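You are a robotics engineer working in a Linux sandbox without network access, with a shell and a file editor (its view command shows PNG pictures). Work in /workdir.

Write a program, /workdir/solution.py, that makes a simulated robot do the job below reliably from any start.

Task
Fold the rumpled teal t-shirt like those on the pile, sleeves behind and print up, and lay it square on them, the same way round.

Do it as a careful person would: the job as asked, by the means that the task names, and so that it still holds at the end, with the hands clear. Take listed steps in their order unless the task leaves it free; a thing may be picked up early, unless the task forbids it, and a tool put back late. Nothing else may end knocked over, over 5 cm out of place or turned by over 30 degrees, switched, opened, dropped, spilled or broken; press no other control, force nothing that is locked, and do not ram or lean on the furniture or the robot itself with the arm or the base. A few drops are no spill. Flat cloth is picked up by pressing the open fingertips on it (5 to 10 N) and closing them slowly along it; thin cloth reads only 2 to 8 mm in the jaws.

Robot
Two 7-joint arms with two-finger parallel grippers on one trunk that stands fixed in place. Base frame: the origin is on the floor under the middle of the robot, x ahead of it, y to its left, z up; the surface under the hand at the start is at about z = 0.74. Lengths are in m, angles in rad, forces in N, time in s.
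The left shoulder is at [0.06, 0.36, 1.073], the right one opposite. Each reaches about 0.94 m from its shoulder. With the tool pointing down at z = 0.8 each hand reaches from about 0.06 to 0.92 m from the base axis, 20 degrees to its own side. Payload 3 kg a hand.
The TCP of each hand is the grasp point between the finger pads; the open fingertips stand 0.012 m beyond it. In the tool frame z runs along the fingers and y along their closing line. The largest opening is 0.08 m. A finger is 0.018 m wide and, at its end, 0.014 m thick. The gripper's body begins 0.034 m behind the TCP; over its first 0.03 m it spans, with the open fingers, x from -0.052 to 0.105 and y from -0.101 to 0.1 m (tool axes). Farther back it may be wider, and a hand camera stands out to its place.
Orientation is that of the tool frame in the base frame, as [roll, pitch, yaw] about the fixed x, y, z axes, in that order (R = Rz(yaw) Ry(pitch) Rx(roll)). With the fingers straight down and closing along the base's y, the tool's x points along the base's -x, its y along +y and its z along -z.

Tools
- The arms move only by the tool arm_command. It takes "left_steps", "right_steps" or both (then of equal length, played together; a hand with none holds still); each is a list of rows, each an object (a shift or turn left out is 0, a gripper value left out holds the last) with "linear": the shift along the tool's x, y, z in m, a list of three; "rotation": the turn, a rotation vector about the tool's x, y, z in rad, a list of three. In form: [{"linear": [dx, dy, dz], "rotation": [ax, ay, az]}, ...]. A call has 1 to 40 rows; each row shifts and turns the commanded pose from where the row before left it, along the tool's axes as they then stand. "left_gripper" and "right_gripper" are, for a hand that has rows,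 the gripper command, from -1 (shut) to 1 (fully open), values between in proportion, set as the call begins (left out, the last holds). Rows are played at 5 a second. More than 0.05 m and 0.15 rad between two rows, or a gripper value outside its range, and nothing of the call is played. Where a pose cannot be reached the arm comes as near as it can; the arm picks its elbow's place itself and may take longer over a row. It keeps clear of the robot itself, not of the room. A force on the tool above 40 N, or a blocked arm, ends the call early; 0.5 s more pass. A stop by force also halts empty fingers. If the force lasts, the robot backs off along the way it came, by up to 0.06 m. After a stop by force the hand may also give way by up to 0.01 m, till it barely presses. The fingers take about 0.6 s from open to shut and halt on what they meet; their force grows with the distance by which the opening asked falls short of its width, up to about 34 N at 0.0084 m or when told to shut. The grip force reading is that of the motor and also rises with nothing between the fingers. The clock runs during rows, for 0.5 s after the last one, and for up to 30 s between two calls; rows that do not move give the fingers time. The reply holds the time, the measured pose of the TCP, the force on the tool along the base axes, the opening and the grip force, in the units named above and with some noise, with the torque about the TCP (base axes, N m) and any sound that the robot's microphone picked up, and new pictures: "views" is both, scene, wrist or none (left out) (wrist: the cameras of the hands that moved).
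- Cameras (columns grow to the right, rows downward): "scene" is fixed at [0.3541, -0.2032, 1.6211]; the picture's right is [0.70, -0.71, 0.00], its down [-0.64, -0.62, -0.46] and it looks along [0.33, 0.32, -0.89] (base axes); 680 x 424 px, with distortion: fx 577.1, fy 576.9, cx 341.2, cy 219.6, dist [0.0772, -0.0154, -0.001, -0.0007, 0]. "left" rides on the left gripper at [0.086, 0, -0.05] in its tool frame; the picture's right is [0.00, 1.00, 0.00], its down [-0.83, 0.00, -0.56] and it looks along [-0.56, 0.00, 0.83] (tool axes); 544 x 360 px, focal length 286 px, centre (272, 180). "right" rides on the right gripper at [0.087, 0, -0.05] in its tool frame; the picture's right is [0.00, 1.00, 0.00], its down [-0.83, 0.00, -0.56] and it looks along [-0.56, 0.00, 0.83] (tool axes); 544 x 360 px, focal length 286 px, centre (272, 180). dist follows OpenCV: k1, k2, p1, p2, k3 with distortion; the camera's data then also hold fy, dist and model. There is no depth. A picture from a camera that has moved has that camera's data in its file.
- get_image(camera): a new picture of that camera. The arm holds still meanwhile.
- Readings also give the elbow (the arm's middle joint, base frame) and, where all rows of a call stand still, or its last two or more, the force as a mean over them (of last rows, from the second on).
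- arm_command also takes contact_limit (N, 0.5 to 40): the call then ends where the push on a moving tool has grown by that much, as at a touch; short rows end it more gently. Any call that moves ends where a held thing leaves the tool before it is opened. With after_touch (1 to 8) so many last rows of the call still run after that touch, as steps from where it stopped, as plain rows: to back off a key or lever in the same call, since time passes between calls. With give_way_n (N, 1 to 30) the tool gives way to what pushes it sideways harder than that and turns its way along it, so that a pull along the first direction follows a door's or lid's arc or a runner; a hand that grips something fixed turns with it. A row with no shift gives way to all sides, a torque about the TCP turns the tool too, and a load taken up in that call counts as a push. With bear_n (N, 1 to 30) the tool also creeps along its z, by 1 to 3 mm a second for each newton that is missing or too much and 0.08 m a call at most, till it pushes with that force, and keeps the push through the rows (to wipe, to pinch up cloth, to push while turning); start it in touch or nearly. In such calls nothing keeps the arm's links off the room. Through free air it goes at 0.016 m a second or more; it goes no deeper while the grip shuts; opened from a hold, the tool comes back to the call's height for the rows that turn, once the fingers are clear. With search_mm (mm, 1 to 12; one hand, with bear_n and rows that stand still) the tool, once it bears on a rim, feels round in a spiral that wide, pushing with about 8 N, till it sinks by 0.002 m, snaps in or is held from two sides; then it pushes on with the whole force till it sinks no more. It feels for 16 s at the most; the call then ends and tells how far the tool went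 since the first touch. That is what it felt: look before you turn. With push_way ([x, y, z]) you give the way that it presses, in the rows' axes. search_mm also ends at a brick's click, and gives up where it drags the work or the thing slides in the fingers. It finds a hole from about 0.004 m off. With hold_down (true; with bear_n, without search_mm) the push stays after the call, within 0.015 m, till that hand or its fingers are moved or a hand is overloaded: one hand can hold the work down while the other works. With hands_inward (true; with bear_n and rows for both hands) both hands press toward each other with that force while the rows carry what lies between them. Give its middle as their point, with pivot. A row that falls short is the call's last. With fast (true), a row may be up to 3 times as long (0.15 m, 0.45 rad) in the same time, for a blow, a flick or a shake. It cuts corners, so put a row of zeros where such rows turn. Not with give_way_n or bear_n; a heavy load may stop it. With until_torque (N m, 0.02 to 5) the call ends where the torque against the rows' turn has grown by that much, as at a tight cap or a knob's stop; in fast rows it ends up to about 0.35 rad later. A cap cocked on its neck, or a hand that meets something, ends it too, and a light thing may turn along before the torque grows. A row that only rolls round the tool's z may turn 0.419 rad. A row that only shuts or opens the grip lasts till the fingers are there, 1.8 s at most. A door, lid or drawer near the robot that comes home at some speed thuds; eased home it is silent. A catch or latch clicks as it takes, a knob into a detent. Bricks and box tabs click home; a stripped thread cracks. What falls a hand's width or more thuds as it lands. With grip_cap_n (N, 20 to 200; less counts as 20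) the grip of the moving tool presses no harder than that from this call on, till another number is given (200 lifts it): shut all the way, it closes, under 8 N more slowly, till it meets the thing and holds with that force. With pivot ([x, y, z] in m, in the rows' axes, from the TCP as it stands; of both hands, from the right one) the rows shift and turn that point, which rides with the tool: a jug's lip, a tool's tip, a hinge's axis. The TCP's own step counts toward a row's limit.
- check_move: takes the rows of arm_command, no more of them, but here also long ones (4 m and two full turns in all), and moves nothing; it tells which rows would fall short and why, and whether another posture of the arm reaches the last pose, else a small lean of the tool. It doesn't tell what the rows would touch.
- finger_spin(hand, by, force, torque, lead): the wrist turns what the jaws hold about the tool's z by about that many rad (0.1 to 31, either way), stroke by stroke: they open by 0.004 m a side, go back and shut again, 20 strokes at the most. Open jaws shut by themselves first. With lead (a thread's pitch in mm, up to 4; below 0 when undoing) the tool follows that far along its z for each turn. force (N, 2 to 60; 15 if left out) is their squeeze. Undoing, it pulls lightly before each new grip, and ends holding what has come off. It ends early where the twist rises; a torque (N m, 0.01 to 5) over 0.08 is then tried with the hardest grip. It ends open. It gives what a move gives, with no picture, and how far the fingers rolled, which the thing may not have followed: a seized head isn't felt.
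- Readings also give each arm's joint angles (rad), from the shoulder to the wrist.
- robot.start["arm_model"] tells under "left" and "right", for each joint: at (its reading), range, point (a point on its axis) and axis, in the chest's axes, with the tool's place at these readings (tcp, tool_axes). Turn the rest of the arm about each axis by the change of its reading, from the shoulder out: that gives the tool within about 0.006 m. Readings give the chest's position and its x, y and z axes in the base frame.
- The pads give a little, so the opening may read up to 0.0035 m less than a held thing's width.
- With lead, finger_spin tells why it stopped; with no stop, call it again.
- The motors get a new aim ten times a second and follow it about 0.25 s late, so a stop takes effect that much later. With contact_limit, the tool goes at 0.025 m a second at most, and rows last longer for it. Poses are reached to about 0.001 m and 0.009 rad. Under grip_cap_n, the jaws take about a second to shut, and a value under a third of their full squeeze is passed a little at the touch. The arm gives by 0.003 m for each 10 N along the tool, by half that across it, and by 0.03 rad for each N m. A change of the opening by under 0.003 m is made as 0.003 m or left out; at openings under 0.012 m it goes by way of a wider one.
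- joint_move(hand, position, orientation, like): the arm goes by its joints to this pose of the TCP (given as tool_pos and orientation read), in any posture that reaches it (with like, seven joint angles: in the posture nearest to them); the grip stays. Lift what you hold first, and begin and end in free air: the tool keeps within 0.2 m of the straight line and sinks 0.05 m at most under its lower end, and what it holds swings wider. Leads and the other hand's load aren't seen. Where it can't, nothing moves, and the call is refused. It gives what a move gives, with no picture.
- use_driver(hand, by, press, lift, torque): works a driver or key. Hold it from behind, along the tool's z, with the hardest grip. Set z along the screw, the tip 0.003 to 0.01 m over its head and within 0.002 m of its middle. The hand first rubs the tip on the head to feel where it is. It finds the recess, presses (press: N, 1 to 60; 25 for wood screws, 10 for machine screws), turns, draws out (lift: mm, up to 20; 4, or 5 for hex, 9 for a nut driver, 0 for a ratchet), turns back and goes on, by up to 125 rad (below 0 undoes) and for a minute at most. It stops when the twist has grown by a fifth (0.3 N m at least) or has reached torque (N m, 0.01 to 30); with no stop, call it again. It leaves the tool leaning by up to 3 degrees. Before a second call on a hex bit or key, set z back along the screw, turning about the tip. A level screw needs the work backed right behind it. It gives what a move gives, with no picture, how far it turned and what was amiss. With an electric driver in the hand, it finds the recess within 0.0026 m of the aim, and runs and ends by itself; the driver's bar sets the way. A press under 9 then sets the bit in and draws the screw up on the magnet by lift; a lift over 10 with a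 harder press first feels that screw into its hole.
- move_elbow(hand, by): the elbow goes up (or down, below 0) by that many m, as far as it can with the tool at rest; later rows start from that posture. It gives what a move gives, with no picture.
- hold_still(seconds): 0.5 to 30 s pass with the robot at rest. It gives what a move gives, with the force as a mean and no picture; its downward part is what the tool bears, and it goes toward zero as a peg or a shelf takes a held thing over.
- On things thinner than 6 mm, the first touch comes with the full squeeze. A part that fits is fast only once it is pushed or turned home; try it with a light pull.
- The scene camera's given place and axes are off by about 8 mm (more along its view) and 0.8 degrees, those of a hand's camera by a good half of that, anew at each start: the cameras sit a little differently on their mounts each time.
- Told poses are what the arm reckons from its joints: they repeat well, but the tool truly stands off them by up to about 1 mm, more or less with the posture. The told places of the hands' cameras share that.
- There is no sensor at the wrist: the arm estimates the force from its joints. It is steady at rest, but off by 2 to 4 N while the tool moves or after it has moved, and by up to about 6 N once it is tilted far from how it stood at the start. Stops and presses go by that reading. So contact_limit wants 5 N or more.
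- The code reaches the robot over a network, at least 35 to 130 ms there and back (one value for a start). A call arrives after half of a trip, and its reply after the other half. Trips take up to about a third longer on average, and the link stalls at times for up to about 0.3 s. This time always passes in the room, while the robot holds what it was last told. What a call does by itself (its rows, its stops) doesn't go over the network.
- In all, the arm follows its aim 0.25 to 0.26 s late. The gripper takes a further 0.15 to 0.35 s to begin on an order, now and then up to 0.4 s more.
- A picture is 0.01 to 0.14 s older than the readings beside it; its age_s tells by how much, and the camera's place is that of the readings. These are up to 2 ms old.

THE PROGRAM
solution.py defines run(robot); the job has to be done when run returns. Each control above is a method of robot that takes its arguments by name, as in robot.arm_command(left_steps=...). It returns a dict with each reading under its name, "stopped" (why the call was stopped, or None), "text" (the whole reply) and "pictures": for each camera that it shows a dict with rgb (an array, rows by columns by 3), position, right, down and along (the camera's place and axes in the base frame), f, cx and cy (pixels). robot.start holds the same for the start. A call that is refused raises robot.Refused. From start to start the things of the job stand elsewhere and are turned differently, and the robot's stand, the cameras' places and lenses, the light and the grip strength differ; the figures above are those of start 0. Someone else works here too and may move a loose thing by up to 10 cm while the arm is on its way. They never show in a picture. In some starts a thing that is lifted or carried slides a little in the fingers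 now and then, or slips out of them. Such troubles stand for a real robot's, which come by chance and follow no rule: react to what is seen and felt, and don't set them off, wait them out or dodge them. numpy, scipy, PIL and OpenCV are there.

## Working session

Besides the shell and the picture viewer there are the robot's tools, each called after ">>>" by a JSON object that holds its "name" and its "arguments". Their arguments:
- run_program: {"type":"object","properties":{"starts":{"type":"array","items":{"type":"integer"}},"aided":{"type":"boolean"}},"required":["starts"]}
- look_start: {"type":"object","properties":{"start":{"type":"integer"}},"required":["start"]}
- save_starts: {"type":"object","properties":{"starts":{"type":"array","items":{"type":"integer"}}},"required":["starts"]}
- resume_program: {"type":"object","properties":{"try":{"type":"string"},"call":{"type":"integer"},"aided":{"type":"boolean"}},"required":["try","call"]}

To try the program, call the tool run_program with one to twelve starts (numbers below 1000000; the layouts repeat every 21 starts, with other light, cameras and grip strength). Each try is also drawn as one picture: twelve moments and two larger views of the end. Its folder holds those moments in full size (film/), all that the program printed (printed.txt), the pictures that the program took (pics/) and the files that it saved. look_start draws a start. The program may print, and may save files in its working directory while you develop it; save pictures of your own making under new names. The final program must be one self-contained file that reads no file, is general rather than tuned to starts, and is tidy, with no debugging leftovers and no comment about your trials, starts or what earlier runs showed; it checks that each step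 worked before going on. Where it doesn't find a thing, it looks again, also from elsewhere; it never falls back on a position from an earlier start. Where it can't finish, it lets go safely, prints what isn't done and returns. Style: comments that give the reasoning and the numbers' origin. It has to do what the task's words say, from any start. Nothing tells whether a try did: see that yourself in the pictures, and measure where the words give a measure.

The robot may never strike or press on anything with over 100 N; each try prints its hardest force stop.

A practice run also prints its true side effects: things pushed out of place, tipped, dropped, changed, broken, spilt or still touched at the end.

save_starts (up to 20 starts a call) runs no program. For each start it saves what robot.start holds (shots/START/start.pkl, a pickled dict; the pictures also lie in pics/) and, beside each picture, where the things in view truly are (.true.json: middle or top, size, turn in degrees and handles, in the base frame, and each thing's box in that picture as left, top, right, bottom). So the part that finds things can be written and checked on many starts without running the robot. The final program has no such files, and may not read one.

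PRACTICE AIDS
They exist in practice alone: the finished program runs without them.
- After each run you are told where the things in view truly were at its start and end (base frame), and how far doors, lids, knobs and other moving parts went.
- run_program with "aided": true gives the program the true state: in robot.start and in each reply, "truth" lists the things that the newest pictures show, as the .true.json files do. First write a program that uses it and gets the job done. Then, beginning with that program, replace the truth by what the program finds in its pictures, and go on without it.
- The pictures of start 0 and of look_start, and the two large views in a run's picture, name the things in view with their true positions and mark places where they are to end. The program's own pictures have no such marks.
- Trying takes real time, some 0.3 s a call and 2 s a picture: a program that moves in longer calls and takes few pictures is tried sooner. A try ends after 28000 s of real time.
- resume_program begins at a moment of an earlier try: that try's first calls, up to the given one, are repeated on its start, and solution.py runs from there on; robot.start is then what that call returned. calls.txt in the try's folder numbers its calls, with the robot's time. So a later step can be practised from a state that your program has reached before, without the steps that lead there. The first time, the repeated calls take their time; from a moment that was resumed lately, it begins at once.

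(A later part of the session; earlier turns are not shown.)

```bash
cd /workdir; sed -n 271,540p src/e_job.py
```

```text
        """The near fold's frame and the grips at the far sleeve and hem, or None if the shirt lies amiss."""
        near, bulge = near_edge(mask)
        points = MAP[mask]
        sleeve = tip(points[near.local(points)[:, 0] > 0.5 * near.local(points)[:, 0].max()], near.aside,
                     0.016 + 0.005 * self.misses)
        corner = hem_corner(mask, near) + 0.004 * self.misses * (near.along - near.aside)
        collar_out, sleeve_out, corner_out = near.local([neck.world((0.427, 0)), sleeve, corner])[:, 1]
        note("near", bulge, collar_out, sleeve_out, corner_out, np.linalg.norm(sleeve - corner), wrap(neck.heading - near.heading))
        # Lying flat, sleeve and corner are 0.3 m apart; a pleat between them takes 3 cm of that.
        flat = sleeve_out > 0.27 and abs(corner_out - 0.22) < 0.04 and np.linalg.norm(sleeve - corner) > 0.275
        straight = bulge < 0.015 and abs(collar_out - FOLD_LINE) < 0.02 and abs(wrap(neck.heading - near.heading)) < 0.25
        return (near, sleeve, corner) if flat and straight else None

    def fold_far_side(self, near, sleeve, corner):
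        """Fold flank and sleeve in, to the pile's width from the near fold."""
        line = angle(sleeve - corner) - np.pi / 2
        for short in np.arange(0, 0.05, 0.01):  # take the sleeve farther in if its tip is out of reach
            wishes = {hand: (at(grip, TABLE), line + INWARDS[hand])
                      for hand, grip in zip(HANDS, (sleeve - short * near.aside, corner))}
            if self.arms.choose(wishes, 0.8, True)[1] <= 0:
                break
        self.arms.pinch(wishes, swing=0.8)
        self.fold(near.world((0, WIDTH)), near.aside, LOW + 0.004)
        self.arms.brush_off(-near.aside)
        return "strip"

    def pinch_end(self, grips, heading, opening):
        """Pinch two corners that lie close together, with the jaws closing along heading."""
        arms = self.arms
        wishes = {hand: (at(grip, TABLE + 0.001), heading + INWARDS[hand]) for hand, grip in grips.items()}
        poses, fault = arms.choose(wishes, 0.2, True, [0])
        note("fault", fault, *grips.values())
        # Each hand comes in from its own side, so that the arms do not meet on the way.
        arms.move([{hand: poses[hand] + [0, 0.14 * SIDE[hand], 0.14, 0, 0, 0] for hand in HANDS}])
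        arms.pinch(wishes, swing=0.2, opening=opening, flips=[0])

    def part_hands(self):
        self.arms.move([{hand: self.arms.shifted(hand, [0, 0.12 * SIDE[hand], 0.05]) for hand in HANDS}])

    def fold_in_half(self, mask):
        """Fold the hem onto the shoulders. The print is then underneath."""
        strip, size, fill = rectangle(mask)
        note("strip", size, fill)
        if np.any(np.abs(size - (LENGTH, WIDTH)) > 0.03) or fill < 0.85:
            raise Setback("the sides did not fold straight")
        self.pinch_end(end_corners(mask, strip, 0.011 + 0.004 * self.misses), strip.heading, 0.03)
        # The hem is to end under the sloping shoulders, 22 mm short of the collar's corners.
        self.fold(strip.world((0.011, 0)), strip.along, LOW + 0.008, arch=0.8)
        self.arms.brush_off(-strip.along)
        self.part_hands()
        return "packet"

    def abreast(self, frame, ahead, z, half):
        """Poses for both hands side by side in a frame, their jaws closing along it."""
        return self.arms.choose({hand: (at(frame.world((ahead, SIDE[hand] * half)), z),
                                        usual(hand, frame.heading + INWARDS[hand])) for hand in HANDS}, 0.2)[0]

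    def stack(self, mask):
        """Lift the folded shirt by the corners of its fold, and lay it on the pile turned over."""
        arms = self.arms
        packet, size, fill = rectangle(mask)
        note("packet", size, fill)
        if np.any(np.abs(size - (0.215, WIDTH)) > 0.03) or fill < 0.84:
            raise Setback("the halves did not fold square")
        self.slide_pile(self.station())
        self.pinch_end(end_corners(mask, packet, 0.018 + 0.004 * self.misses), packet.heading, 0.04)
        left, right = (arms.place(hand)[:2] for hand in HANDS)
        grip, half = Frame((left + right) / 2, angle(left - right) - np.pi / 2), np.linalg.norm(left - right) / 2
        hang = packet.local(grip.origin)[0] + size[0] / 2 - 0.012  # less what the jaws have gathered
        high = TABLE + hang + 0.1
        arms.move([self.abreast(grip, -back * hang, z, half)
                   for back, z in ((0.05, TABLE + 0.07), (0.25, TABLE + 0.15), (0.7, high))], step=0.03)
        self.peek()
        # The collar touches down 3 cm too far out and is dragged into place.
        last = size[0] / 2 - hang
        path = [(hang + 0.04, hang + 0.05), (hang + 0.03, hang + 0.02), (0.05, 0.055), (0, 0.03)]
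        here, there = grip.world((-0.7 * hang, 0)), arms.pile.world((last + path[0][0], 0))
        turn = wrap(arms.pile.heading - grip.heading)
        arms.move([self.abreast(Frame(here + t * (there - here), grip.heading + t * turn), 0, high, half)
                   for t in (0.25, 0.5, 0.75, 1)], step=0.03)
        self.peek()
        arms.move([self.abreast(arms.pile, last + ahead, PILE_TOP + up, half) for ahead, up in path], step=0.02)
        arms.brush_off(-arms.pile.along)
        self.part_hands()
        return "stacked"

    def peek(self):
        pass

    def lies_neatly(self):
        """Whether the shirt on the pile shows its print in place and keeps within the pile's outline."""
        self.view_pile()
        picture, pile = self.arms.picture("right"), self.arms.pile
        cloth, ink = cloth_and_print(redraw(picture, PILE_TOP + 0.01))
        tops = [top for top in find_folded(picture, PILE_TOP + 0.015) if pile.beyond(top.origin, PILE_SIZE) < 0]
        if not tops:
            note("neat: no top")
            return False
        offset, turned = pile.local(tops[0].origin), wrap(tops[0].heading - pile.heading)
        outside = pile.beyond(rim(regions(cloth, 0.004)[0]), PILE_SIZE).max()
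        note("neat", offset, turned, outside, area(ink))
        return np.abs(offset).max() < 0.02 and abs(turned) < 0.15 and outside < 0.03

    # -- moving the pile

    def station(self):
        """The nearest place to the pile's left at which both hands can lay the shirt on it."""
        for shift in np.arange(0, 0.35, 0.02):
            pile = Frame(self.arms.pile.origin + [0, shift], self.home.heading)
            if all(self.arms.choose({hand: (at(pile.world((ahead, SIDE[hand] * 0.075)), PILE_TOP + up),
                                            pile.heading + INWARDS[hand]) for hand in HANDS}, 0, up < 0.1, [0])[1] <= 0
                   for ahead, up in ((0.15, 0.24), (-0.1, 0.02))):
                break
        return pile

    def push_pile(self, goal, lean):
        """Push the pile by its side towards a goal, with open fingers, as far as one hand can."""
        arms, pile = self.arms, self.arms.pile
        offset = goal.origin - pile.origin
        facing = Frame(pile.origin, pile.heading + np.clip(wrap(goal.heading - pile.heading), -0.1, 0.1))
        normal = np.sign(offset @ pile.aside) * facing.aside
        slant = np.clip(wrap(angle(offset) - angle(normal)), -0.6, 0.6)
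        direction = way(angle(normal) + slant)
        # The fingers straddle the line of the push through the pile's middle, so it does not turn.
        touch = pile.origin - 0.1 * normal - np.clip(0.09 * np.tan(slant), -0.025, 0.025) * across(normal)
        path = [touch - 0.025 * normal, *(touch + np.linspace(0, offset @ direction, 20)[:, None] * direction)]
        plans = []
        for hand in HANDS[::-1]:
            poses = np.array([[*p, TABLE + 0.018, facing.heading + INWARDS[hand], *(lean * normal)] for p in path])
            plans.append((hand, poses[np.maximum.accumulate(overreach(hand, poses)) < 0]))
        hand, poses = max(plans, key=lambda plan: len(plan[1]))
        if len(poses) < 3:
            raise Setback("the pile cannot be pushed from here")
        up = np.array([0, 0, 1, 0, 0, 0])
        arms.move([{hand: poses[0] + 0.12 * up, OTHER[hand]: parked(OTHER[hand])}, {hand: poses[0] + 0.02 * up},
                   {hand: poses[0]}], jaws=0.08)
        # The fingers rise a little as they go, since pressing the pile down would jam it.
        jammed = arms.move([{hand: poses[1]}, {hand: poses[-1] + 0.004 * up}], step=0.005, contact_limit=15)
        note("push", hand, offset, jammed, arms.reading[hand + "_wrist_force"])
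        arms.pile = Frame(pile.origin + arms.place(hand)[:2] - touch, facing.heading)
        arms.move([{hand: arms.shifted(hand, at(-back * normal, rise))} for back, rise in ((0.015, 0.005), (0.04, 0.12))])

    def slide_pile(self, goal, loaded=False):
        """Push and look till the pile is at the goal. Leaning keeps the gripper's body off a shirt on top."""
        for _ in range(6):
            if abs(self.arms.pile.local(goal.origin)[1]) < 0.015:
                return
            self.push_pile(goal, 0.3 * loaded)
            seen = self.find_pile(PILE_TOP + 0.02 * loaded)
            note("pile", seen, self.arms.pile.origin - goal.origin, self.arms.pile.heading)
        raise Setback("the pile would not slide")

    def pile_left(self):
        return self.arms.pile.world(FOLDED)[:, 1].max()

    def make_room(self, mask):
        """Push the pile off the bench, after taking the shirt away from it."""
        if self.arms.pile.beyond(MAP[mask], PILE_SIZE).min() < 0.07 and self.pinch_corner(mask, ALL_WAYS, "left"):
            self.put_down(lifted=True)
        else:
            excess = self.pile_left() - (self.bench[1] - 0.28)
            self.slide_pile(Frame(self.arms.pile.origin - [0, excess], self.home.heading))
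        return "heap"

    # -- after a setback

    def take_off_pile(self):
        """Pinch whatever lies on the pile, somewhere else each time, and take it to the bench."""
        pile = self.arms.pile
        self.picks += 1
        self.pinch_alone("right", at(pile.world(0.04 * way(2.4 * self.picks)), PILE_TOP + 0.002), pile.heading)
        self.put_down(lifted=True)
        return "heap"

    def put_down(self, lifted=False):
        """Lay whatever is still held on the bench, away from the pile, let go and raise the hands."""
        arms = self.arms
        for hand in sorted(arms.holding, key=lambda h: arms.place(h)[2]):
            if len(arms.holding) == 1 and (lifted or arms.place(hand)[2] > TABLE + 0.08):
                spot = np.array([self.bench[0] + 0.14, max(self.bench[1], self.pile_left() + 0.28)])
                high = max(arms.place(hand)[2], TABLE + 0.4)
                arms.move([{OTHER[hand]: arms.shifted(OTHER[hand], [0, 0.1 * SIDE[OTHER[hand]], 0.08])},
                           {OTHER[hand]: parked(OTHER[hand])}])
                arms.move([arms.choose({hand: (point, INWARDS[hand] / 2)})[0]
                           for point in (arms.place(hand) + [0, 0, 0.15], at(spot, high), at(spot, TABLE + 0.1))])
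            arms.release([hand], opening=0.06, rise=0.04)
        arms.set_jaws(HANDS, 0.06)
        arms.move([{hand: arms.shifted(hand, [0, 0, max(0.01, 0.9 - arms.place(hand)[2])]) for hand in HANDS}])
        self.part_hands()

    # -- one step at a time

    def step(self):
        """Look whether the last step worked, do the next one, and return the new stage."""
        if self.stage == "stacked":
            return "done" if self.lies_neatly() else self.take_off_pile()
        seen = self.look(TABLE + (0.01 if self.stage == "packet" else 0.003))
        if not seen:
            return self.take_off_pile()
        mask, ink = seen
        if self.stage == "packet":
            return self.stack(mask)
        if self.stage == "strip":
            return self.fold_in_half(mask)
        if self.stage == "heap":
            return self.step_from_heap(mask)
        return self.step_from_laid(mask, area(ink) > 0.0002)

    def step_from_heap(self, mask):
        if self.pile_left() > self.bench[1] - 0.255:
            return self.make_room(mask)
        first = self.pinch_corner(mask, ALL_WAYS, "left")
        if not first:
            return self.take_off_pile()
        holder = self.pinch_lowest(first)
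        self.arms.release([first], opening=0.08, rise=0.05)
        return self.shake_out(holder)

    def step_from_laid(self, mask, print_up):
        # A flat neck fits within 4.5 mm, other outlines hardly ever. A shirt that has just been
        # turned over by its shoulder is known to show its neck, if a little bent.
        neck, misfit = find_neck(mask)
        note("fit", self.stage, neck.mirror, misfit, print_up, area(mask))
        if misfit > (0.0065 if self.stage != "shaken" and neck.mirror < 0 else 0.0045):
            sleeve = find_sleeve(mask)
            if sleeve and self.turns < 3:
                note("sleeve", shoulder_grip(mask, sleeve))
                return self.turn_over(mask, sleeve, shoulder_grip(mask, sleeve))
            # The corner that lies farthest out is mostly one of the hem, which the right hand should hold.
            holder = self.pinch_corner(mask, [-0.4, 0], "right")
            return self.shake_out(holder) if holder else "heap"
        side = self.stage == "tucked" and not print_up and self.far_side(mask, neck)
        if side:
            return self.fold_far_side(*side)
        # The jaws gather 14 mm from either side, so the grip lies that far beyond the fold line.
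        grip = np.array([0.406, FOLD_LINE + 0.014])
        # Each turn-over rolls the two layers a little against each other; hanging sets them right.
        if neck.mirror > 0 or self.turns >= 4:
            self.pinch_alone("left", neck.world(grip - [0.004 * self.misses, 0]), angle(neck.along + 0.37 * neck.aside))
            return self.shake_out("left")
        # The near sleeve can hide the whole print, so only a print that is seen counts.
        return self.turn_over(mask, neck, grip, pointed=self.stage == "shaken", tuck=print_up)

    def fold_and_stack(self):
        """Go step by step till the shirt lies on the pile. Returns whether it does."""
        for _ in range(50):
            try:
                self.stage, self.misses = self.step(), 0
            except Setback as setback:
                note("SETBACK", self.stage, setback)
                self.misses += 1
                if self.stage != "stacked" and (not isinstance(setback, Miss) or self.misses > 2):
                    self.stage, self.misses = "heap", 0
                self.put_down()
            note("STAGE", self.stage)
            if self.stage == "done":
                return True
        return False
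```

>>> {"name": "run_program", "arguments": {"starts": [0,1,2,3,5,6,7,9,10,13,16,17]}}

```text
start 0: the program ran to its end; ended at 599 s after 218 calls; force stops 0; side effects: none; picture: runs/019_start0/film.png
truly, at the start (base frame, m): teal t-shirt middle [0.685, -0.023, 0.768], its own corners (two of the hem, then the upper outer ends) [[0.62, -0.014, 0.742], [0.66, -0.096, 0.742], [0.694, -0.119, 0.741], [0.63, 0.053, 0.741]], the middle of its top edge [0.786, -0.03, 0.742], 20% lying open; folded teal t-shirt middle [0.669, -0.326, 0.771], turned -98.0 degrees; folded teal t-shirt middle [0.679, -0.33, 0.75], turned -100.0 degrees
truly, at the end (base frame, m): teal t-shirt middle [0.676, -0.023, 0.766], its own corners (two of the hem, then the upper outer ends) [[0.62, -0.014, 0.742], [0.663, -0.107, 0.742], [0.694, -0.119, 0.741], [0.63, 0.053, 0.741]], the middle of its top edge [0.786, -0.03, 0.742], 22% lying open; folded teal t-shirt middle [0.669, -0.326, 0.771], turned -98.0 degrees; folded teal t-shirt middle [0.679, -0.33, 0.75], turned -100.0 degrees

start 1: the program ran to its end; ended at 503 s after 188 calls; force stops 0; side effects: none; picture: runs/019_start1/film.png
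truly, at the start (base frame, m): teal t-shirt middle [0.66, -0.145, 0.768], its own corners (two of the hem, then the upper outer ends) [[0.599, -0.121, 0.742], [0.619, -0.211, 0.742], [0.649, -0.239, 0.743], [0.624, -0.059, 0.741]], the middle of its top edge [0.757, -0.175, 0.742], 20% lying open; folded teal t-shirt middle [0.561, -0.347, 0.771], turned -80.0 degrees; folded teal t-shirt middle [0.572, -0.335, 0.75], turned -83.0 degrees
truly, at the end (base frame, m): teal t-shirt middle [0.66, -0.145, 0.768], its own corners (two of the hem, then the upper outer ends) [[0.599, -0.121, 0.742], [0.619, -0.211, 0.742], [0.649, -0.239, 0.743], [0.624, -0.059, 0.741]], the middle of its top edge [0.757, -0.175, 0.742], 20% lying open; folded teal t-shirt middle [0.561, -0.347, 0.771], turned -80.0 degrees; folded teal t-shirt middle [0.572, -0.335, 0.75], turned -83.0 degrees

start 2: the program ran to its end; ended at 527 s after 192 calls; force stops 0; side effects: none; picture: runs/019_start2/film.png
truly, at the start (base frame, m): teal t-shirt middle [0.665, -0.011, 0.768], its own corners (two of the hem, then the upper outer ends) [[0.6, -0.014, 0.742], [0.655, -0.088, 0.742], [0.692, -0.104, 0.741], [0.597, 0.053, 0.741]], the middle of its top edge [0.767, 0.001, 0.742], 20% lying open; folded teal t-shirt middle [0.662, -0.359, 0.771], turned -98.0 degrees; folded teal t-shirt middle [0.672, -0.363, 0.75], turned -101.0 degrees
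truly, at the end (base frame, m): teal t-shirt middle [0.665, -0.011, 0.768], its own corners (two of the hem, then the upper outer ends) [[0.6, -0.014, 0.742], [0.655, -0.088, 0.742], [0.693, -0.104, 0.741], [0.597, 0.053, 0.741]], the middle of its top edge [0.767, 0.001, 0.742], 21% lying open; folded teal t-shirt middle [0.662, -0.359, 0.771], turned -98.0 degrees; folded teal t-shirt middle [0.672, -0.363, 0.75], turned -101.0 degrees

start 3: the program ran to its end; ended at 368 s after 143 calls; force stops 0; side effects: none; picture: runs/019_start3/film.png
truly, at the start (base frame, m): teal t-shirt middle [0.582, 0.087, 0.768], its own corners (two of the hem, then the upper outer ends) [[0.517, 0.097, 0.742], [0.556, 0.014, 0.742], [0.59, -0.009, 0.741], [0.528, 0.163, 0.741]], the middle of its top edge [0.683, 0.079, 0.742], 20% lying open; folded teal t-shirt middle [0.531, -0.257, 0.771], turned -95.0 degrees; folded teal t-shirt middle [0.541, -0.259, 0.75], turned -98.0 degrees
truly, at the end (base frame, m): teal t-shirt middle [0.582, 0.087, 0.768], its own corners (two of the hem, then the upper outer ends) [[0.517, 0.097, 0.742], [0.556, 0.014, 0.742], [0.59, -0.009, 0.741], [0.528, 0.163, 0.741]], the middle of its top edge [0.683, 0.079, 0.742], 20% lying open

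start 5: the program ran to its end; ended at 521 s after 196 calls; force stops 0; side effects: none; picture: runs/019_start5/film.png
truly, at the start (base frame, m): teal t-shirt middle [0.633, 0.028, 0.768], its own corners (two of the hem, then the upper outer ends) [[0.582, 0.07, 0.742], [0.573, -0.021, 0.742], [0.59, -0.059, 0.741], [0.626, 0.121, 0.741]], the middle of its top edge [0.716, -0.031, 0.742], 20% lying open; folded teal t-shirt middle [0.678, -0.285, 0.771], turned -98.0 degrees; folded teal t-shirt middle [0.688, -0.289, 0.75], turned -100.0 degrees
truly, at the end (base frame, m): teal t-shirt middle [0.683, -0.119, 0.761], its own corners (two of the hem, then the upper outer ends) [[0.616, -0.134, 0.742], [0.603, -0.175, 0.757], [0.818, -0.211, 0.752], [0.718, -0.117, 0.741]], the middle of its top edge [0.833, -0.071, 0.747], 30% lying open; folded teal t-shirt middle [0.678, -0.285, 0.771], turned -98.0 degrees; folded teal t-shirt middle [0.688, -0.289, 0.75], turned -100.0 degrees

start 6: the program ran to its end; ended at 459 s after 162 calls; force stops 0; side effects: none; picture: runs/019_start6/film.png
truly, at the start (base frame, m): teal t-shirt middle [0.517, 0.002, 0.768], its own corners (two of the hem, then the upper outer ends) [[0.458, 0.031, 0.742], [0.47, -0.06, 0.742], [0.495, -0.092, 0.741], [0.489, 0.091, 0.741]], the middle of its top edge [0.611, -0.037, 0.742], 21% lying open; folded teal t-shirt middle [0.516, -0.425, 0.771], turned -108.0 degrees; folded teal t-shirt middle [0.525, -0.424, 0.75], turned -110.0 degrees
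truly, at the end (base frame, m): teal t-shirt middle [0.517, 0.002, 0.768], its own corners (two of the hem, then the upper outer ends) [[0.458, 0.031, 0.742], [0.47, -0.06, 0.742], [0.495, -0.092, 0.741], [0.489, 0.091, 0.741]], the middle of its top edge [0.611, -0.037, 0.742], 21% lying open; folded teal t-shirt middle [0.516, -0.425, 0.771], turned -108.0 degrees; folded teal t-shirt middle [0.525, -0.424, 0.75], turned -110.0 degrees

start 7: the program ran to its end; ended at 524 s after 198 calls; force stops 0; side effects: none; picture: runs/019_start7/film.png
truly, at the start (base frame, m): teal t-shirt middle [0.584, -0.029, 0.768], its own corners (two of the hem, then the upper outer ends) [[0.534, 0.013, 0.742], [0.524, -0.078, 0.742], [0.54, -0.115, 0.741], [0.578, 0.064, 0.741]], the middle of its top edge [0.666, -0.089, 0.742], 21% lying open; folded teal t-shirt middle [0.634, -0.34, 0.771], turned -120.0 degrees; folded teal t-shirt middle [0.643, -0.337, 0.75], turned -122.0 degrees
truly, at the end (base frame, m): teal t-shirt middle [0.584, -0.029, 0.768], its own corners (two of the hem, then the upper outer ends) [[0.534, 0.013, 0.742], [0.524, -0.078, 0.742], [0.54, -0.115, 0.741], [0.578, 0.064, 0.741]], the middle of its top edge [0.666, -0.089, 0.742], 21% lying open; folded teal t-shirt middle [0.634, -0.34, 0.771], turned -120.0 degrees; folded teal t-shirt middle [0.643, -0.337, 0.75], turned -122.0 degrees

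start 9: the program ran to its end; ended at 618 s after 218 calls; force stops 0; side effects: none; picture: runs/019_start9/film.png
truly, at the start (base frame, m): teal t-shirt middle [0.644, -0.048, 0.768], its own corners (two of the hem, then the upper outer ends) [[0.588, -0.014, 0.742], [0.594, -0.106, 0.742], [0.617, -0.14, 0.741], [0.622, 0.043, 0.741]], the middle of its top edge [0.736, -0.093, 0.742], 21% lying open; folded teal t-shirt middle [0.677, -0.333, 0.771], turned -85.0 degrees; folded teal t-shirt middle [0.689, -0.326, 0.75], turned -88.0 degrees
truly, at the end (base frame, m): teal t-shirt middle [0.637, -0.049, 0.766], its own corners (two of the hem, then the upper outer ends) [[0.587, -0.015, 0.742], [0.596, -0.113, 0.741], [0.617, -0.14, 0.741], [0.622, 0.043, 0.741]], the middle of its top edge [0.736, -0.093, 0.742], 22% lying open; folded teal t-shirt middle [0.677, -0.333, 0.771], turned -85.0 degrees; folded teal t-shirt middle [0.689, -0.326, 0.75], turned -88.0 degrees

start 10: the program ran to its end; ended at 603 s after 210 calls; force stops 0; side effects: none; picture: runs/019_start10/film.png
truly, at the start (base frame, m): teal t-shirt middle [0.576, -0.038, 0.768], its own corners (two of the hem, then the upper outer ends) [[0.511, -0.044, 0.742], [0.57, -0.115, 0.742], [0.608, -0.129, 0.741], [0.505, 0.023, 0.741]], the middle of its top edge [0.677, -0.02, 0.742], 21% lying open; folded teal t-shirt middle [0.618, -0.418, 0.771], turned -90.0 degrees; folded teal t-shirt middle [0.628, -0.415, 0.75], turned -92.0 degrees
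truly, at the end (base frame, m): teal t-shirt middle [0.576, -0.038, 0.768], its own corners (two of the hem, then the upper outer ends) [[0.511, -0.044, 0.742], [0.57, -0.115, 0.742], [0.608, -0.129, 0.741], [0.505, 0.023, 0.741]], the middle of its top edge [0.677, -0.02, 0.742], 21% lying open; folded teal t-shirt middle [0.618, -0.418, 0.771], turned -90.0 degrees; folded teal t-shirt middle [0.628, -0.415, 0.75], turned -92.0 degrees

start 13: the program ran to its end; ended at 532 s after 201 calls; force stops 0; side effects: none; picture: runs/019_start13/film.png
truly, at the start (base frame, m): teal t-shirt middle [0.421, 0.004, 0.768], its own corners (two of the hem, then the upper outer ends) [[0.365, 0.038, 0.742], [0.369, -0.053, 0.742], [0.391, -0.088, 0.741], [0.401, 0.095, 0.741]], the middle of its top edge [0.511, -0.043, 0.742], 20% lying open; folded teal t-shirt middle [0.466, -0.256, 0.771], turned -62.0 degrees; folded teal t-shirt middle [0.472, -0.251, 0.75], turned -65.0 degrees
truly, at the end (base frame, m): teal t-shirt middle [0.421, 0.004, 0.768], its own corners (two of the hem, then the upper outer ends) [[0.365, 0.038, 0.742], [0.369, -0.053, 0.742], [0.391, -0.088, 0.741], [0.401, 0.095, 0.741]], the middle of its top edge [0.511, -0.043, 0.742], 20% lying open; folded teal t-shirt middle [0.466, -0.256, 0.771], turned -62.0 degrees; folded teal t-shirt middle [0.472, -0.251, 0.75], turned -65.0 degrees

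start 16: the program ran to its end; ended at 547 s after 198 calls; force stops 0; side effects: none; picture: runs/019_start16/film.png
truly, at the start (base frame, m): teal t-shirt middle [0.699, -0.096, 0.768], its own corners (two of the hem, then the upper outer ends) [[0.634, -0.085, 0.742], [0.673, -0.169, 0.742], [0.706, -0.192, 0.741], [0.645, -0.019, 0.741]], the middle of its top edge [0.8, -0.105, 0.742], 21% lying open; folded teal t-shirt middle [0.71, -0.412, 0.771], turned -92.0 degrees; folded teal t-shirt middle [0.72, -0.411, 0.75], turned -95.0 degrees
truly, at the end (base frame, m): teal t-shirt middle [0.639, -0.099, 0.757], its own corners (two of the hem, then the upper outer ends) [[0.698, -0.147, 0.742], [0.575, -0.118, 0.773], [0.545, -0.159, 0.741], [0.748, -0.07, 0.741]], the middle of its top edge [0.744, -0.16, 0.75], 32% lying open; folded teal t-shirt middle [0.71, -0.412, 0.771], turned -92.0 degrees; folded teal t-shirt middle [0.72, -0.411, 0.75], turned -95.0 degrees

start 17: the program ran to its end; ended at 438 s after 162 calls; force stops 0; side effects: none; picture: runs/019_start17/film.png
truly, at the start (base frame, m): teal t-shirt middle [0.57, -0.16, 0.768], its own corners (two of the hem, then the upper outer ends) [[0.505, -0.151, 0.742], [0.545, -0.233, 0.742], [0.579, -0.256, 0.741], [0.515, -0.084, 0.741]], the middle of its top edge [0.672, -0.167, 0.742], 21% lying open; folded teal t-shirt middle [0.595, -0.428, 0.771], turned -74.0 degrees; folded teal t-shirt middle [0.605, -0.416, 0.75], turned -77.0 degrees
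truly, at the end (base frame, m): teal t-shirt middle [0.57, -0.16, 0.768], its own corners (two of the hem, then the upper outer ends) [[0.505, -0.151, 0.742], [0.545, -0.233, 0.742], [0.579, -0.256, 0.741], [0.515, -0.084, 0.741]], the middle of its top edge [0.672, -0.167, 0.742], 20% lying open; folded teal t-shirt middle [0.595, -0.428, 0.771], turned -74.0 degrees; folded teal t-shirt middle [0.605, -0.416, 0.75], turned -77.0 degrees
```

```bash
cd /workdir; for s in 0 1 2 3 5 6 7 9 10 13 16 17; do echo "== $s"; grep -E "SHORT|SETBACK|Error|near the|short" runs/019_start$s/log.txt | cut -c1-230; done
```

```text
== 0
SHORT left [ 0.62  -0.071  0.825 -3.072 -0.2   -0.014] [ 0.621 -0.062  0.898 -3.071 -0.197 -0.012]
SHORT right [ 0.476 -0.066  0.826  0.07   0.299  0.021] [ 0.475 -0.066  0.895  0.078  0.3    0.019]
SETBACK strip an arm fell short of its goal
SHORT left [ 0.596  0.328  0.842 -3.099 -0.15  -0.26 ] [ 0.611 -0.046  0.874 -3.1   -0.268 -0.205]
SHORT right [0.465 0.319 0.842 0.041 0.225 0.39 ] [ 0.481 -0.051  0.862  0.041  0.186  0.011]
SHORT left [ 0.593  0.335  0.842 -3.029 -0.15   0.   ] [ 0.635 -0.044  0.875 -3.029 -0.21  -0.21 ]
SHORT right [0.447 0.292 0.842 0.106 0.39  0.225] [ 0.483 -0.043  0.852  0.107  0.207  0.024]
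== 1
SHORT left [ 0.476 -0.294  0.882 -1.396  0.     0.   ] [ 0.533 -0.283  0.913 -1.396  0.017 -0.166]
SHORT right [ 0.499 -0.426  0.882  1.745  0.     0.15 ] [ 0.548 -0.42   0.908  1.744  0.001 -0.003]
SHORT left [ 0.484 -0.292  0.984 -1.396 -0.181 -0.201] [ 0.485 -0.291  0.965 -1.396 -0.18  -0.199]
SHORT right [ 0.499 -0.428  0.978  1.744 -0.196 -0.038] [ 0.499 -0.428  0.961  1.745 -0.199 -0.04 ]
136 t=367.1 pinch_end/pinch L [ 0.569 -0.043  0.902] w30.1 g0 fz1 R [ 0.44  -0.088  0.906] w29.8 g0 fz2 stopped in row 5 (left hand): the arm was blocked (arm near the other arm); the commanded pose is now the meas r3
SHORT left [ 0.57  -0.063  0.825 -3.102 -0.2   -0.008] [ 0.569 -0.043  0.902 -3.103 -0.206  0.002]
SHORT right [ 0.441 -0.065  0.826  0.04   0.3    0.012] [ 0.44  -0.088  0.906  0.03   0.297  0.001]
SETBACK strip stopped in row 5 (left hand): the arm was blocked (arm near the other arm); the commanded pose is now the measured one
SHORT left [ 0.597 -0.061  0.824 -3.032 -0.099 -0.011] [ 0.597 -0.053  0.898 -3.03  -0.1   -0.011]
SHORT right [ 0.444 -0.053  0.826  0.11   0.298  0.033] [ 0.443 -0.063  0.901  0.113  0.3    0.031]
SETBACK strip an arm fell short of its goal
== 2
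57 t=162.1 pinch_end/pinch L [ 0.62  -0.039  0.909] w30.3 g0 fz-1 R [ 0.477 -0.098  0.911] w29.9 g0 fz-1 stopped in row 5 (left hand): the arm was blocked (arm near the other arm); the commanded pose is now the meas r3
SHORT left [ 0.62  -0.071  0.825 -3.072 -0.2   -0.014] [ 0.62  -0.039  0.909 -3.066 -0.206 -0.005]
SHORT right [ 0.476 -0.066  0.826  0.07   0.299  0.021] [ 0.477 -0.098  0.911  0.061  0.293  0.014]
SETBACK strip stopped in row 5 (left hand): the arm was blocked (arm near the other arm); the commanded pose is now the measured one
SHORT left [ 0.595  0.327  0.842 -3.102 -0.15  -0.26 ] [ 0.609 -0.044  0.872 -3.1   -0.227 -0.003]
SHORT right [0.465 0.319 0.842 0.04  0.225 0.39 ] [ 0.479 -0.055  0.853  0.042  0.254  0.086]
189 t=523.9 pinch_end/pinch L [ 0.637 -0.039  0.905] w30.3 g0 fz-0 R [ 0.486 -0.077  0.906] w30.3 g0 fz-1 stopped in row 5 (left hand): the arm was blocked (arm near the other arm); the commanded pose is now the meas r3
SHORT left [ 0.637 -0.061  0.825 -3.032 -0.199 -0.022] [ 0.637 -0.039  0.905 -3.029 -0.2   -0.018]
SHORT right [ 0.484 -0.053  0.826  0.11   0.298  0.033] [ 0.486 -0.077  0.906  0.103  0.294  0.025]
SETBACK strip stopped in row 5 (left hand): the arm was blocked (arm near the other arm); the commanded pose is now the measured one
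== 3
SHORT left [ 0.545 -0.071  0.824 -3.072 -0.1   -0.007] [ 0.545 -0.062  0.898 -3.074 -0.096 -0.003]
SHORT right [ 0.402 -0.066  0.826  0.07   0.299  0.021] [ 0.402 -0.066  0.895  0.074  0.304  0.026]
SETBACK strip an arm fell short of its goal
122 t=318.0 pinch_end/pinch L [ 0.536 -0.017  0.918] w30.0 g0 fz1 R [ 0.406 -0.112  0.917] w29.6 g0 fz1 stopped in row 5 (left hand): the arm was blocked (arm near the other arm); the commanded pose is now the meas r2
SHORT left [ 0.536 -0.063  0.824 -3.102 -0.1   -0.004] [ 0.536 -0.017  0.918 -3.1   -0.103 -0.006]
SHORT right [ 0.407 -0.065  0.826  0.24   0.291  0.071] [ 0.406 -0.112  0.917  0.235  0.286  0.062]
SETBACK strip stopped in row 5 (left hand): the arm was blocked (arm near the other arm); the commanded pose is now the measured one
SHORT right [ 0.49  -0.26   0.96   0.785  0.     0.   ] [0.495 0.138 1.213 0.783 0.129 0.227]
SHORT left [ 0.457  0.139  0.823 -1.257 -0.     0.   ] [ 0.504  0.174  1.08  -0.14  -0.39   0.001]
SETBACK heap an arm fell short of its goal
== 5
SHORT left [ 0.831 -0.138  1.091 -1.71   0.909 -0.525] [ 0.748  0.079  1.09  -2.478 -0.002 -0.116]
SHORT right [ 0.813 -0.272  1.091  1.431  0.075 -0.13 ] [0.632 0.015 1.09  0.614 0.075 0.142]
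144 t=389.2 pinch_end/pinch L [ 0.661 -0.055  0.912] w30.2 g0 fz-3 R [ 0.532 -0.137  0.914] w29.6 g0 fz-1 stopped in row 5 (left hand): the arm was blocked (arm near the other arm); the commanded pose is now the meas r4
SHORT left [ 0.66  -0.093  0.825 -3.102 -0.2   -0.008] [ 0.661 -0.055  0.912 -3.1   -0.203 -0.003]
SHORT right [ 0.531 -0.095  0.826  0.24   0.291  0.071] [ 0.532 -0.137  0.914  0.228  0.293  0.064]
SETBACK strip stopped in row 5 (left hand): the arm was blocked (arm near the other arm); the commanded pose is now the measured one
193 t=517.5 pinch_end/pinch L [ 0.686 -0.038  0.919] w30.2 g0 fz-1 R [ 0.534 -0.135  0.921] w30.2 g0 fz-1 stopped in row 4 (left hand): the arm was blocked (arm near the other arm); the commanded pose is now the meas r3
SHORT left [ 0.687 -0.091  0.824 -2.832 -0.095 -0.031] [ 0.686 -0.038  0.919 -2.831 -0.099 -0.023]
SHORT right [ 0.534 -0.083  0.826  0.31   0.286  0.092] [ 0.534 -0.135  0.921  0.308  0.283  0.089]
SETBACK strip stopped in row 4 (left hand): the arm was blocked (arm near the other arm); the commanded pose is now the measured one
== 6
SHORT left [ 0.676 -0.305  1.091 -1.885  0.45  -0.779] [ 0.622 -0.032  1.089 -2.446  0.011 -0.014]
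SHORT right [ 0.634 -0.436  1.091  1.257  0.     0.   ] [ 0.524 -0.144  1.089  0.73   0.099  0.099]
SHORT left [ 0.466 -0.237  0.882 -1.885 -0.13  -0.075] [ 0.623 -0.036  1.09  -2.439  0.019 -0.029]
SHORT right [ 0.424 -0.368  0.882  1.257  0.     0.   ] [ 0.53  -0.162  1.09   0.767  0.086  0.092]
SHORT left [ 0.575 -0.021  1.16  -2.439 -0.171  0.033] [ 0.576 -0.02   1.117 -2.437 -0.173  0.033]
SHORT right [ 0.483 -0.146  1.16   0.766 -0.103  0.153] [ 0.482 -0.146  1.127  0.761 -0.101  0.149]
SHORT left [ 0.618 -0.072  0.823 -1.833  0.     0.   ] [ 0.607 -0.048  0.962 -1.618 -0.055 -0.004]
SETBACK heap an arm fell short of its goal
SHORT left [ 0.49   0.44   0.96  -0.785  0.     0.   ] [ 0.513 -0.005  1.33  -0.786  0.003  0.003]
SHORT right [ 0.511  0.01   1.104  0.    -0.45  -0.   ] [ 0.487 -0.154  1.091  0.14  -0.322  0.007]
SHORT left [ 0.513 -0.005  1.38  -0.786  0.004  0.004] [ 0.514 -0.003  1.332 -0.777  0.008 -0.005]
SHORT right [ 0.741 -0.077  1.2    1.471  0.15   0.   ] [ 0.727 -0.078  1.189  1.447  0.15  -0.   ]
SHORT left [0.392 0.353 0.834 0.944 0.    0.   ] [0.81  0.311 1.169 0.946 0.146 0.004]
SHORT right [ 0.349 -0.073  0.834  1.445  0.     0.   ] [ 0.76  -0.115  1.173  1.445  0.15   0.   ]
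SHORT left [0.81  0.311 0.834 0.946 0.    0.   ] [0.81  0.312 1.013 0.948 0.005 0.004]
SHORT right [ 0.86  -0.115  0.834  1.445  0.26   0.15 ] [ 0.802 -0.115  1.052  1.446  0.095  0.095]
SHORT left [0.81  0.312 1.083 0.948 0.004 0.002] [0.81  0.311 1.048 0.948 0.005 0.001]
SHORT right [ 0.802 -0.115  1.123  1.446  0.095  0.095] [ 0.802 -0.115  1.056  1.446  0.095  0.095]
SHORT left [ 0.517  0.334  0.842 -3.029  0.     0.   ] [ 0.536  0.173  0.984 -3.034 -0.168 -0.294]
SHORT right [0.37  0.292 0.842 0.107 0.39  0.225] [ 0.389  0.134  0.965  0.107 -0.003  0.091]
SHORT left [ 0.531  0.223  1.054 -3.035 -0.19  -0.091] [ 0.534  0.191  0.986 -3.031 -0.172 -0.218]
SHORT right [ 0.383  0.183  1.035  0.107 -0.024  0.29 ] [ 0.389  0.136  0.966  0.105 -0.     0.109]
SHORT left [ 0.677 -0.306  1.091 -1.885  0.45  -0.779] [ 0.606  0.03   1.09  -2.584  0.001  0.005]
SHORT right [ 0.634 -0.436  1.091  1.257  0.     0.   ] [ 0.483 -0.024  1.091  0.519  0.133  0.236]
== 7
146 t=394.3 pinch_end/pinch L [ 0.571 -0.038  0.904] w30.2 g0 fz-1 R [ 0.441 -0.09   0.907] w29.7 g0 fz-1 stopped in row 5 (left hand): the arm was blocked (arm near the other arm); the commanded pose is now the meas r3
SHORT left [ 0.57  -0.063  0.825 -3.102 -0.2   -0.008] [ 0.571 -0.038  0.904 -3.097 -0.206 -0.002]
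SHORT right [ 0.441 -0.065  0.826  0.04   0.3    0.012] [ 0.441 -0.09   0.907  0.034  0.292  0.003]
SETBACK strip stopped in row 5 (left hand): the arm was blocked (arm near the other arm); the commanded pose is now the measured one
195 t=521.0 pinch_end/pinch L [ 0.598 -0.017  0.915] w30.5 g0 fz-0 R [ 0.444 -0.099  0.918] w29.7 g0 fz-1 stopped in row 5 (left hand): the arm was blocked (arm near the other arm); the commanded pose is now the meas r3
SHORT left [ 0.597 -0.061  0.824 -3.032 -0.099 -0.011] [ 0.598 -0.017  0.915 -3.027 -0.103 -0.005]
SHORT right [ 0.444 -0.053  0.826  0.11   0.298  0.033] [ 0.444 -0.099  0.918  0.098  0.294  0.021]
SETBACK strip stopped in row 5 (left hand): the arm was blocked (arm near the other arm); the commanded pose is now the measured one
== 9
SHORT left [ 0.817 -0.131  1.091 -1.484  0.779 -0.45 ] [ 0.699  0.098  1.09  -2.352 -0.112 -0.066]
SHORT right [ 0.829 -0.267  1.091  1.658  0.15   0.   ] [ 0.606 -0.001  1.09   0.797  0.047  0.036]
SHORT left [ 0.555  0.327  0.842 -3.106 -0.26  -0.15 ] [ 0.569 -0.045  0.874 -3.106 -0.21  -0.202]
SHORT right [0.426 0.319 0.842 0.043 0.39  0.225] [ 0.441 -0.054  0.854  0.045  0.213  0.003]
SHORT left [ 0.817 -0.154  1.091 -1.484  0.909 -0.525] [ 0.731  0.028  1.091 -2.129  0.058 -0.105]
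SHORT right [ 0.829 -0.291  1.091  1.658  0.15   0.   ] [ 0.656 -0.08   1.09   1.001  0.001  0.099]
215 t=614.7 pinch_end/pinch L [ 0.596 -0.028  0.911] w30.2 g0 fz0 R [ 0.444 -0.089  0.912] w29.9 g0 fz0 stopped in row 5 (left hand): the arm was blocked (arm near the other arm); the commanded pose is now the meas r4
SHORT left [ 0.597 -0.061  0.824 -3.032 -0.099 -0.011] [ 0.596 -0.028  0.911 -3.034 -0.105 -0.008]
SHORT right [ 0.444 -0.053  0.826  0.11   0.298  0.033] [ 0.444 -0.089  0.912  0.107  0.296  0.032]
SETBACK strip stopped in row 5 (left hand): the arm was blocked (arm near the other arm); the commanded pose is now the measured one
== 10
78 t=227.9 step/stack L [ 0.639 -0.228  0.947] w0.0 g23 fz0 R [ 0.639 -0.368  0.948] w0.0 g22 fz0 stopped in row 13 (left hand): the arm was blocked (arm near the other arm); the commanded pose is now the mea r8
SHORT left [ 0.544 -0.228  0.882 -1.571  0.     0.   ] [ 0.639 -0.228  0.947 -1.57   0.279 -0.216]
SHORT right [ 0.544 -0.367  0.882  1.571  0.     0.15 ] [ 0.639 -0.368  0.948  1.571  0.002 -0.001]
SETBACK packet stopped in row 13 (left hand): the arm was blocked (arm near the other arm); the commanded pose is now the measured one
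SHORT left [ 0.553  0.376  0.913 -3.104 -0.301  0.204] [ 0.552  0.377  0.854 -3.096 -0.302  0.195]
SHORT right [0.423 0.369 0.91  0.041 0.379 0.419] [0.423 0.369 0.861 0.038 0.384 0.42 ]
SHORT left [ 0.543 -0.229  0.882 -1.571  0.     0.   ] [ 0.675 -0.23   0.981 -1.567  0.432 -0.291]
SHORT right [ 0.543 -0.366  0.882  1.571  0.     0.15 ] [ 0.667 -0.368  0.972  1.575 -0.003  0.003]
SHORT left [ 0.597 -0.061  0.824 -3.032 -0.099 -0.011] [ 0.597 -0.052  0.899 -3.028 -0.1   -0.015]
SHORT right [ 0.444 -0.053  0.826  0.11   0.298  0.033] [ 0.444 -0.072  0.905  0.11   0.3    0.036]
SETBACK strip an arm fell short of its goal
== 13
60 t=156.5 pinch_end/pinch L [ 0.545 -0.039  0.909] w29.9 g0 fz-1 R [ 0.403 -0.101  0.912] w29.9 g0 fz1 stopped in row 5 (left hand): the arm was blocked (arm near the other arm); the commanded pose is now the meas r4
SHORT left [ 0.545 -0.071  0.824 -3.072 -0.1   -0.007] [ 0.545 -0.039  0.909 -3.074 -0.107 -0.001]
SHORT right [ 0.402 -0.066  0.826  0.07   0.299  0.021] [ 0.403 -0.101  0.912  0.06   0.3    0.011]
SETBACK strip stopped in row 5 (left hand): the arm was blocked (arm near the other arm); the commanded pose is now the measured one
SHORT left [ 0.521  0.328  0.842 -3.097 -0.15  -0.26 ] [ 0.536 -0.055  0.848 -3.099 -0.202 -0.103]
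SHORT right [0.392 0.318 0.842 0.034 0.39  0.225] [ 0.407 -0.057  0.847  0.037  0.237  0.014]
SHORT left [ 0.535 -0.004  0.918 -3.097 -0.212  0.096] [ 0.535 -0.004  0.885 -3.097 -0.215  0.093]
SHORT right [ 0.405 -0.006  0.917  0.036  0.23   0.214] [ 0.406 -0.007  0.873  0.039  0.233  0.211]
135 t=350.3 step/stack L [0.547 0.229 1.091] w0.0 g32 fz-1 R [0.418 0.197 1.091] w0.0 g32 fz1 stopped in row 5 (left hand): the arm was blocked (arm near the other arm); the commanded pose is now the meas r5
SHORT left [ 0.564 -0.127  1.091 -1.082  0.     0.   ] [ 0.547  0.229  1.091 -2.874 -0.084 -0.071]
SHORT right [ 0.628 -0.247  1.091  2.059  0.     0.15 ] [0.418 0.197 1.091 0.258 0.172 0.353]
SETBACK packet stopped in row 5 (left hand): the arm was blocked (arm near the other arm); the commanded pose is now the measured one
SHORT left [ 0.563 -0.126  1.091 -1.082  0.     0.   ] [ 0.553  0.201  1.091 -2.662 -0.164 -0.244]
SHORT right [ 0.628 -0.248  1.091  2.059  0.     0.15 ] [0.434 0.135 1.091 0.486 0.026 0.047]
SHORT left [ 0.368 -0.23   0.882 -1.082  0.     0.   ] [ 0.562 -0.072  1.084 -1.331 -0.03  -0.048]
SHORT right [ 0.433 -0.351  0.882  2.059  0.     0.3  ] [ 0.602 -0.195  1.084  1.847  0.004  0.137]
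SHORT left [ 0.518 -0.096  1.155 -1.332 -0.207 -0.14 ] [ 0.518 -0.095  1.1   -1.328 -0.2   -0.142]
SHORT right [ 0.558 -0.219  1.154  1.847 -0.173  0.043] [ 0.557 -0.218  1.105  1.85  -0.17   0.046]
== 16
SHORT left [ 0.858 -0.091  1.091 -1.606  0.909 -0.525] [ 0.771  0.086  1.09  -2.358 -0.006 -0.15 ]
SHORT right [ 0.853 -0.227  1.091  1.536  0.3    0.   ] [0.664 0.008 1.091 0.737 0.03  0.055]
146 t=417.2 pinch_end/pinch L [ 0.66  -0.048  0.915] w29.6 g0 fz-2 R [ 0.533 -0.142  0.917] w30.0 g0 fz-1 stopped in row 5 (left hand): the arm was blocked (arm near the other arm); the commanded pose is now the meas r3
SHORT left [ 0.66  -0.093  0.825 -3.102 -0.2   -0.008] [ 0.66  -0.048  0.915 -3.091 -0.21  -0.002]
SHORT right [ 0.531 -0.095  0.826  0.24   0.291  0.071] [ 0.533 -0.142  0.917  0.233  0.286  0.062]
SETBACK strip stopped in row 5 (left hand): the arm was blocked (arm near the other arm); the commanded pose is now the measured one
195 t=543.4 pinch_end/pinch L [ 0.686 -0.048  0.914] w30.3 g0 fz-2 R [ 0.536 -0.128  0.917] w30.0 g0 fz-2 stopped in row 5 (left hand): the arm was blocked (arm near the other arm); the commanded pose is now the meas r4
SHORT left [ 0.687 -0.091  0.824 -2.832 -0.095 -0.031] [ 0.686 -0.048  0.914 -2.83  -0.103 -0.029]
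SHORT right [ 0.534 -0.083  0.826  0.31   0.286  0.092] [ 0.536 -0.128  0.917  0.305  0.282  0.087]
SETBACK strip stopped in row 5 (left hand): the arm was blocked (arm near the other arm); the commanded pose is now the measured one
== 17
SHORT left [ 0.718 -0.282  1.091 -1.292  0.909 -0.525] [ 0.654 -0.026  1.091 -2.069  0.067 -0.047]
SHORT right [ 0.755 -0.413  1.091  1.85   0.     0.   ] [ 0.602 -0.167  1.09   1.134 -0.001  0.089]
SHORT left [ 0.505 -0.343  0.882 -1.292 -0.    -0.3  ] [ 0.655 -0.029  1.091 -2.055  0.089 -0.056]
SHORT right [ 0.543 -0.474  0.882  1.85   0.     0.   ] [ 0.612 -0.183  1.089  1.179  0.006  0.084]
SHORT left [ 0.607 -0.043  1.161 -2.055 -0.103 -0.11 ] [ 0.607 -0.042  1.11  -2.056 -0.108 -0.113]
SHORT right [ 0.564 -0.197  1.16   1.181 -0.186  0.029] [ 0.564 -0.197  1.111  1.181 -0.193  0.032]
SHORT left [ 0.618 -0.072  0.823 -1.833  0.     0.   ] [ 0.609 -0.048  0.958 -1.641 -0.044 -0.006]
SETBACK heap an arm fell short of its goal
SHORT left [ 0.49   0.44   0.96  -0.785  0.     0.   ] [ 0.511 -0.004  1.334 -0.786  0.004  0.001]
SHORT right [ 0.511  0.01   1.104  0.    -0.45  -0.   ] [ 0.484 -0.153  1.09   0.148 -0.322 -0.005]
SHORT left [ 0.511 -0.004  1.384 -0.786  0.004  0.001] [ 0.511 -0.004  1.335 -0.786  0.004  0.001]
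SHORT left [ 0.512  0.384  0.913 -3.032 -0.026  0.199] [ 0.511  0.384  0.886 -3.031 -0.021  0.205]
SHORT right [0.363 0.342 0.912 0.115 0.369 0.425] [0.363 0.342 0.895 0.112 0.366 0.421]
SHORT left [ 0.718 -0.281  1.09  -1.292  0.909 -0.525] [ 0.655 -0.025  1.089 -2.059  0.074 -0.043]
SHORT right [ 0.756 -0.412  1.09   1.85   0.     0.   ] [ 0.604 -0.166  1.088  1.138 -0.006  0.091]
SHORT left [ 0.506 -0.342  0.882 -1.292 -0.    -0.3  ] [ 0.657 -0.029  1.089 -2.041  0.089 -0.055]
SHORT right [ 0.544 -0.473  0.882  1.85   0.     0.   ] [ 0.614 -0.181  1.088  1.19  -0.008  0.084]
SHORT left [ 0.609 -0.043  1.159 -2.041 -0.103 -0.111] [ 0.61  -0.041  1.111 -2.041 -0.098 -0.108]
SHORT right [ 0.566 -0.195  1.158  1.188 -0.199  0.026] [ 0.566 -0.196  1.124  1.186 -0.195  0.026]
```

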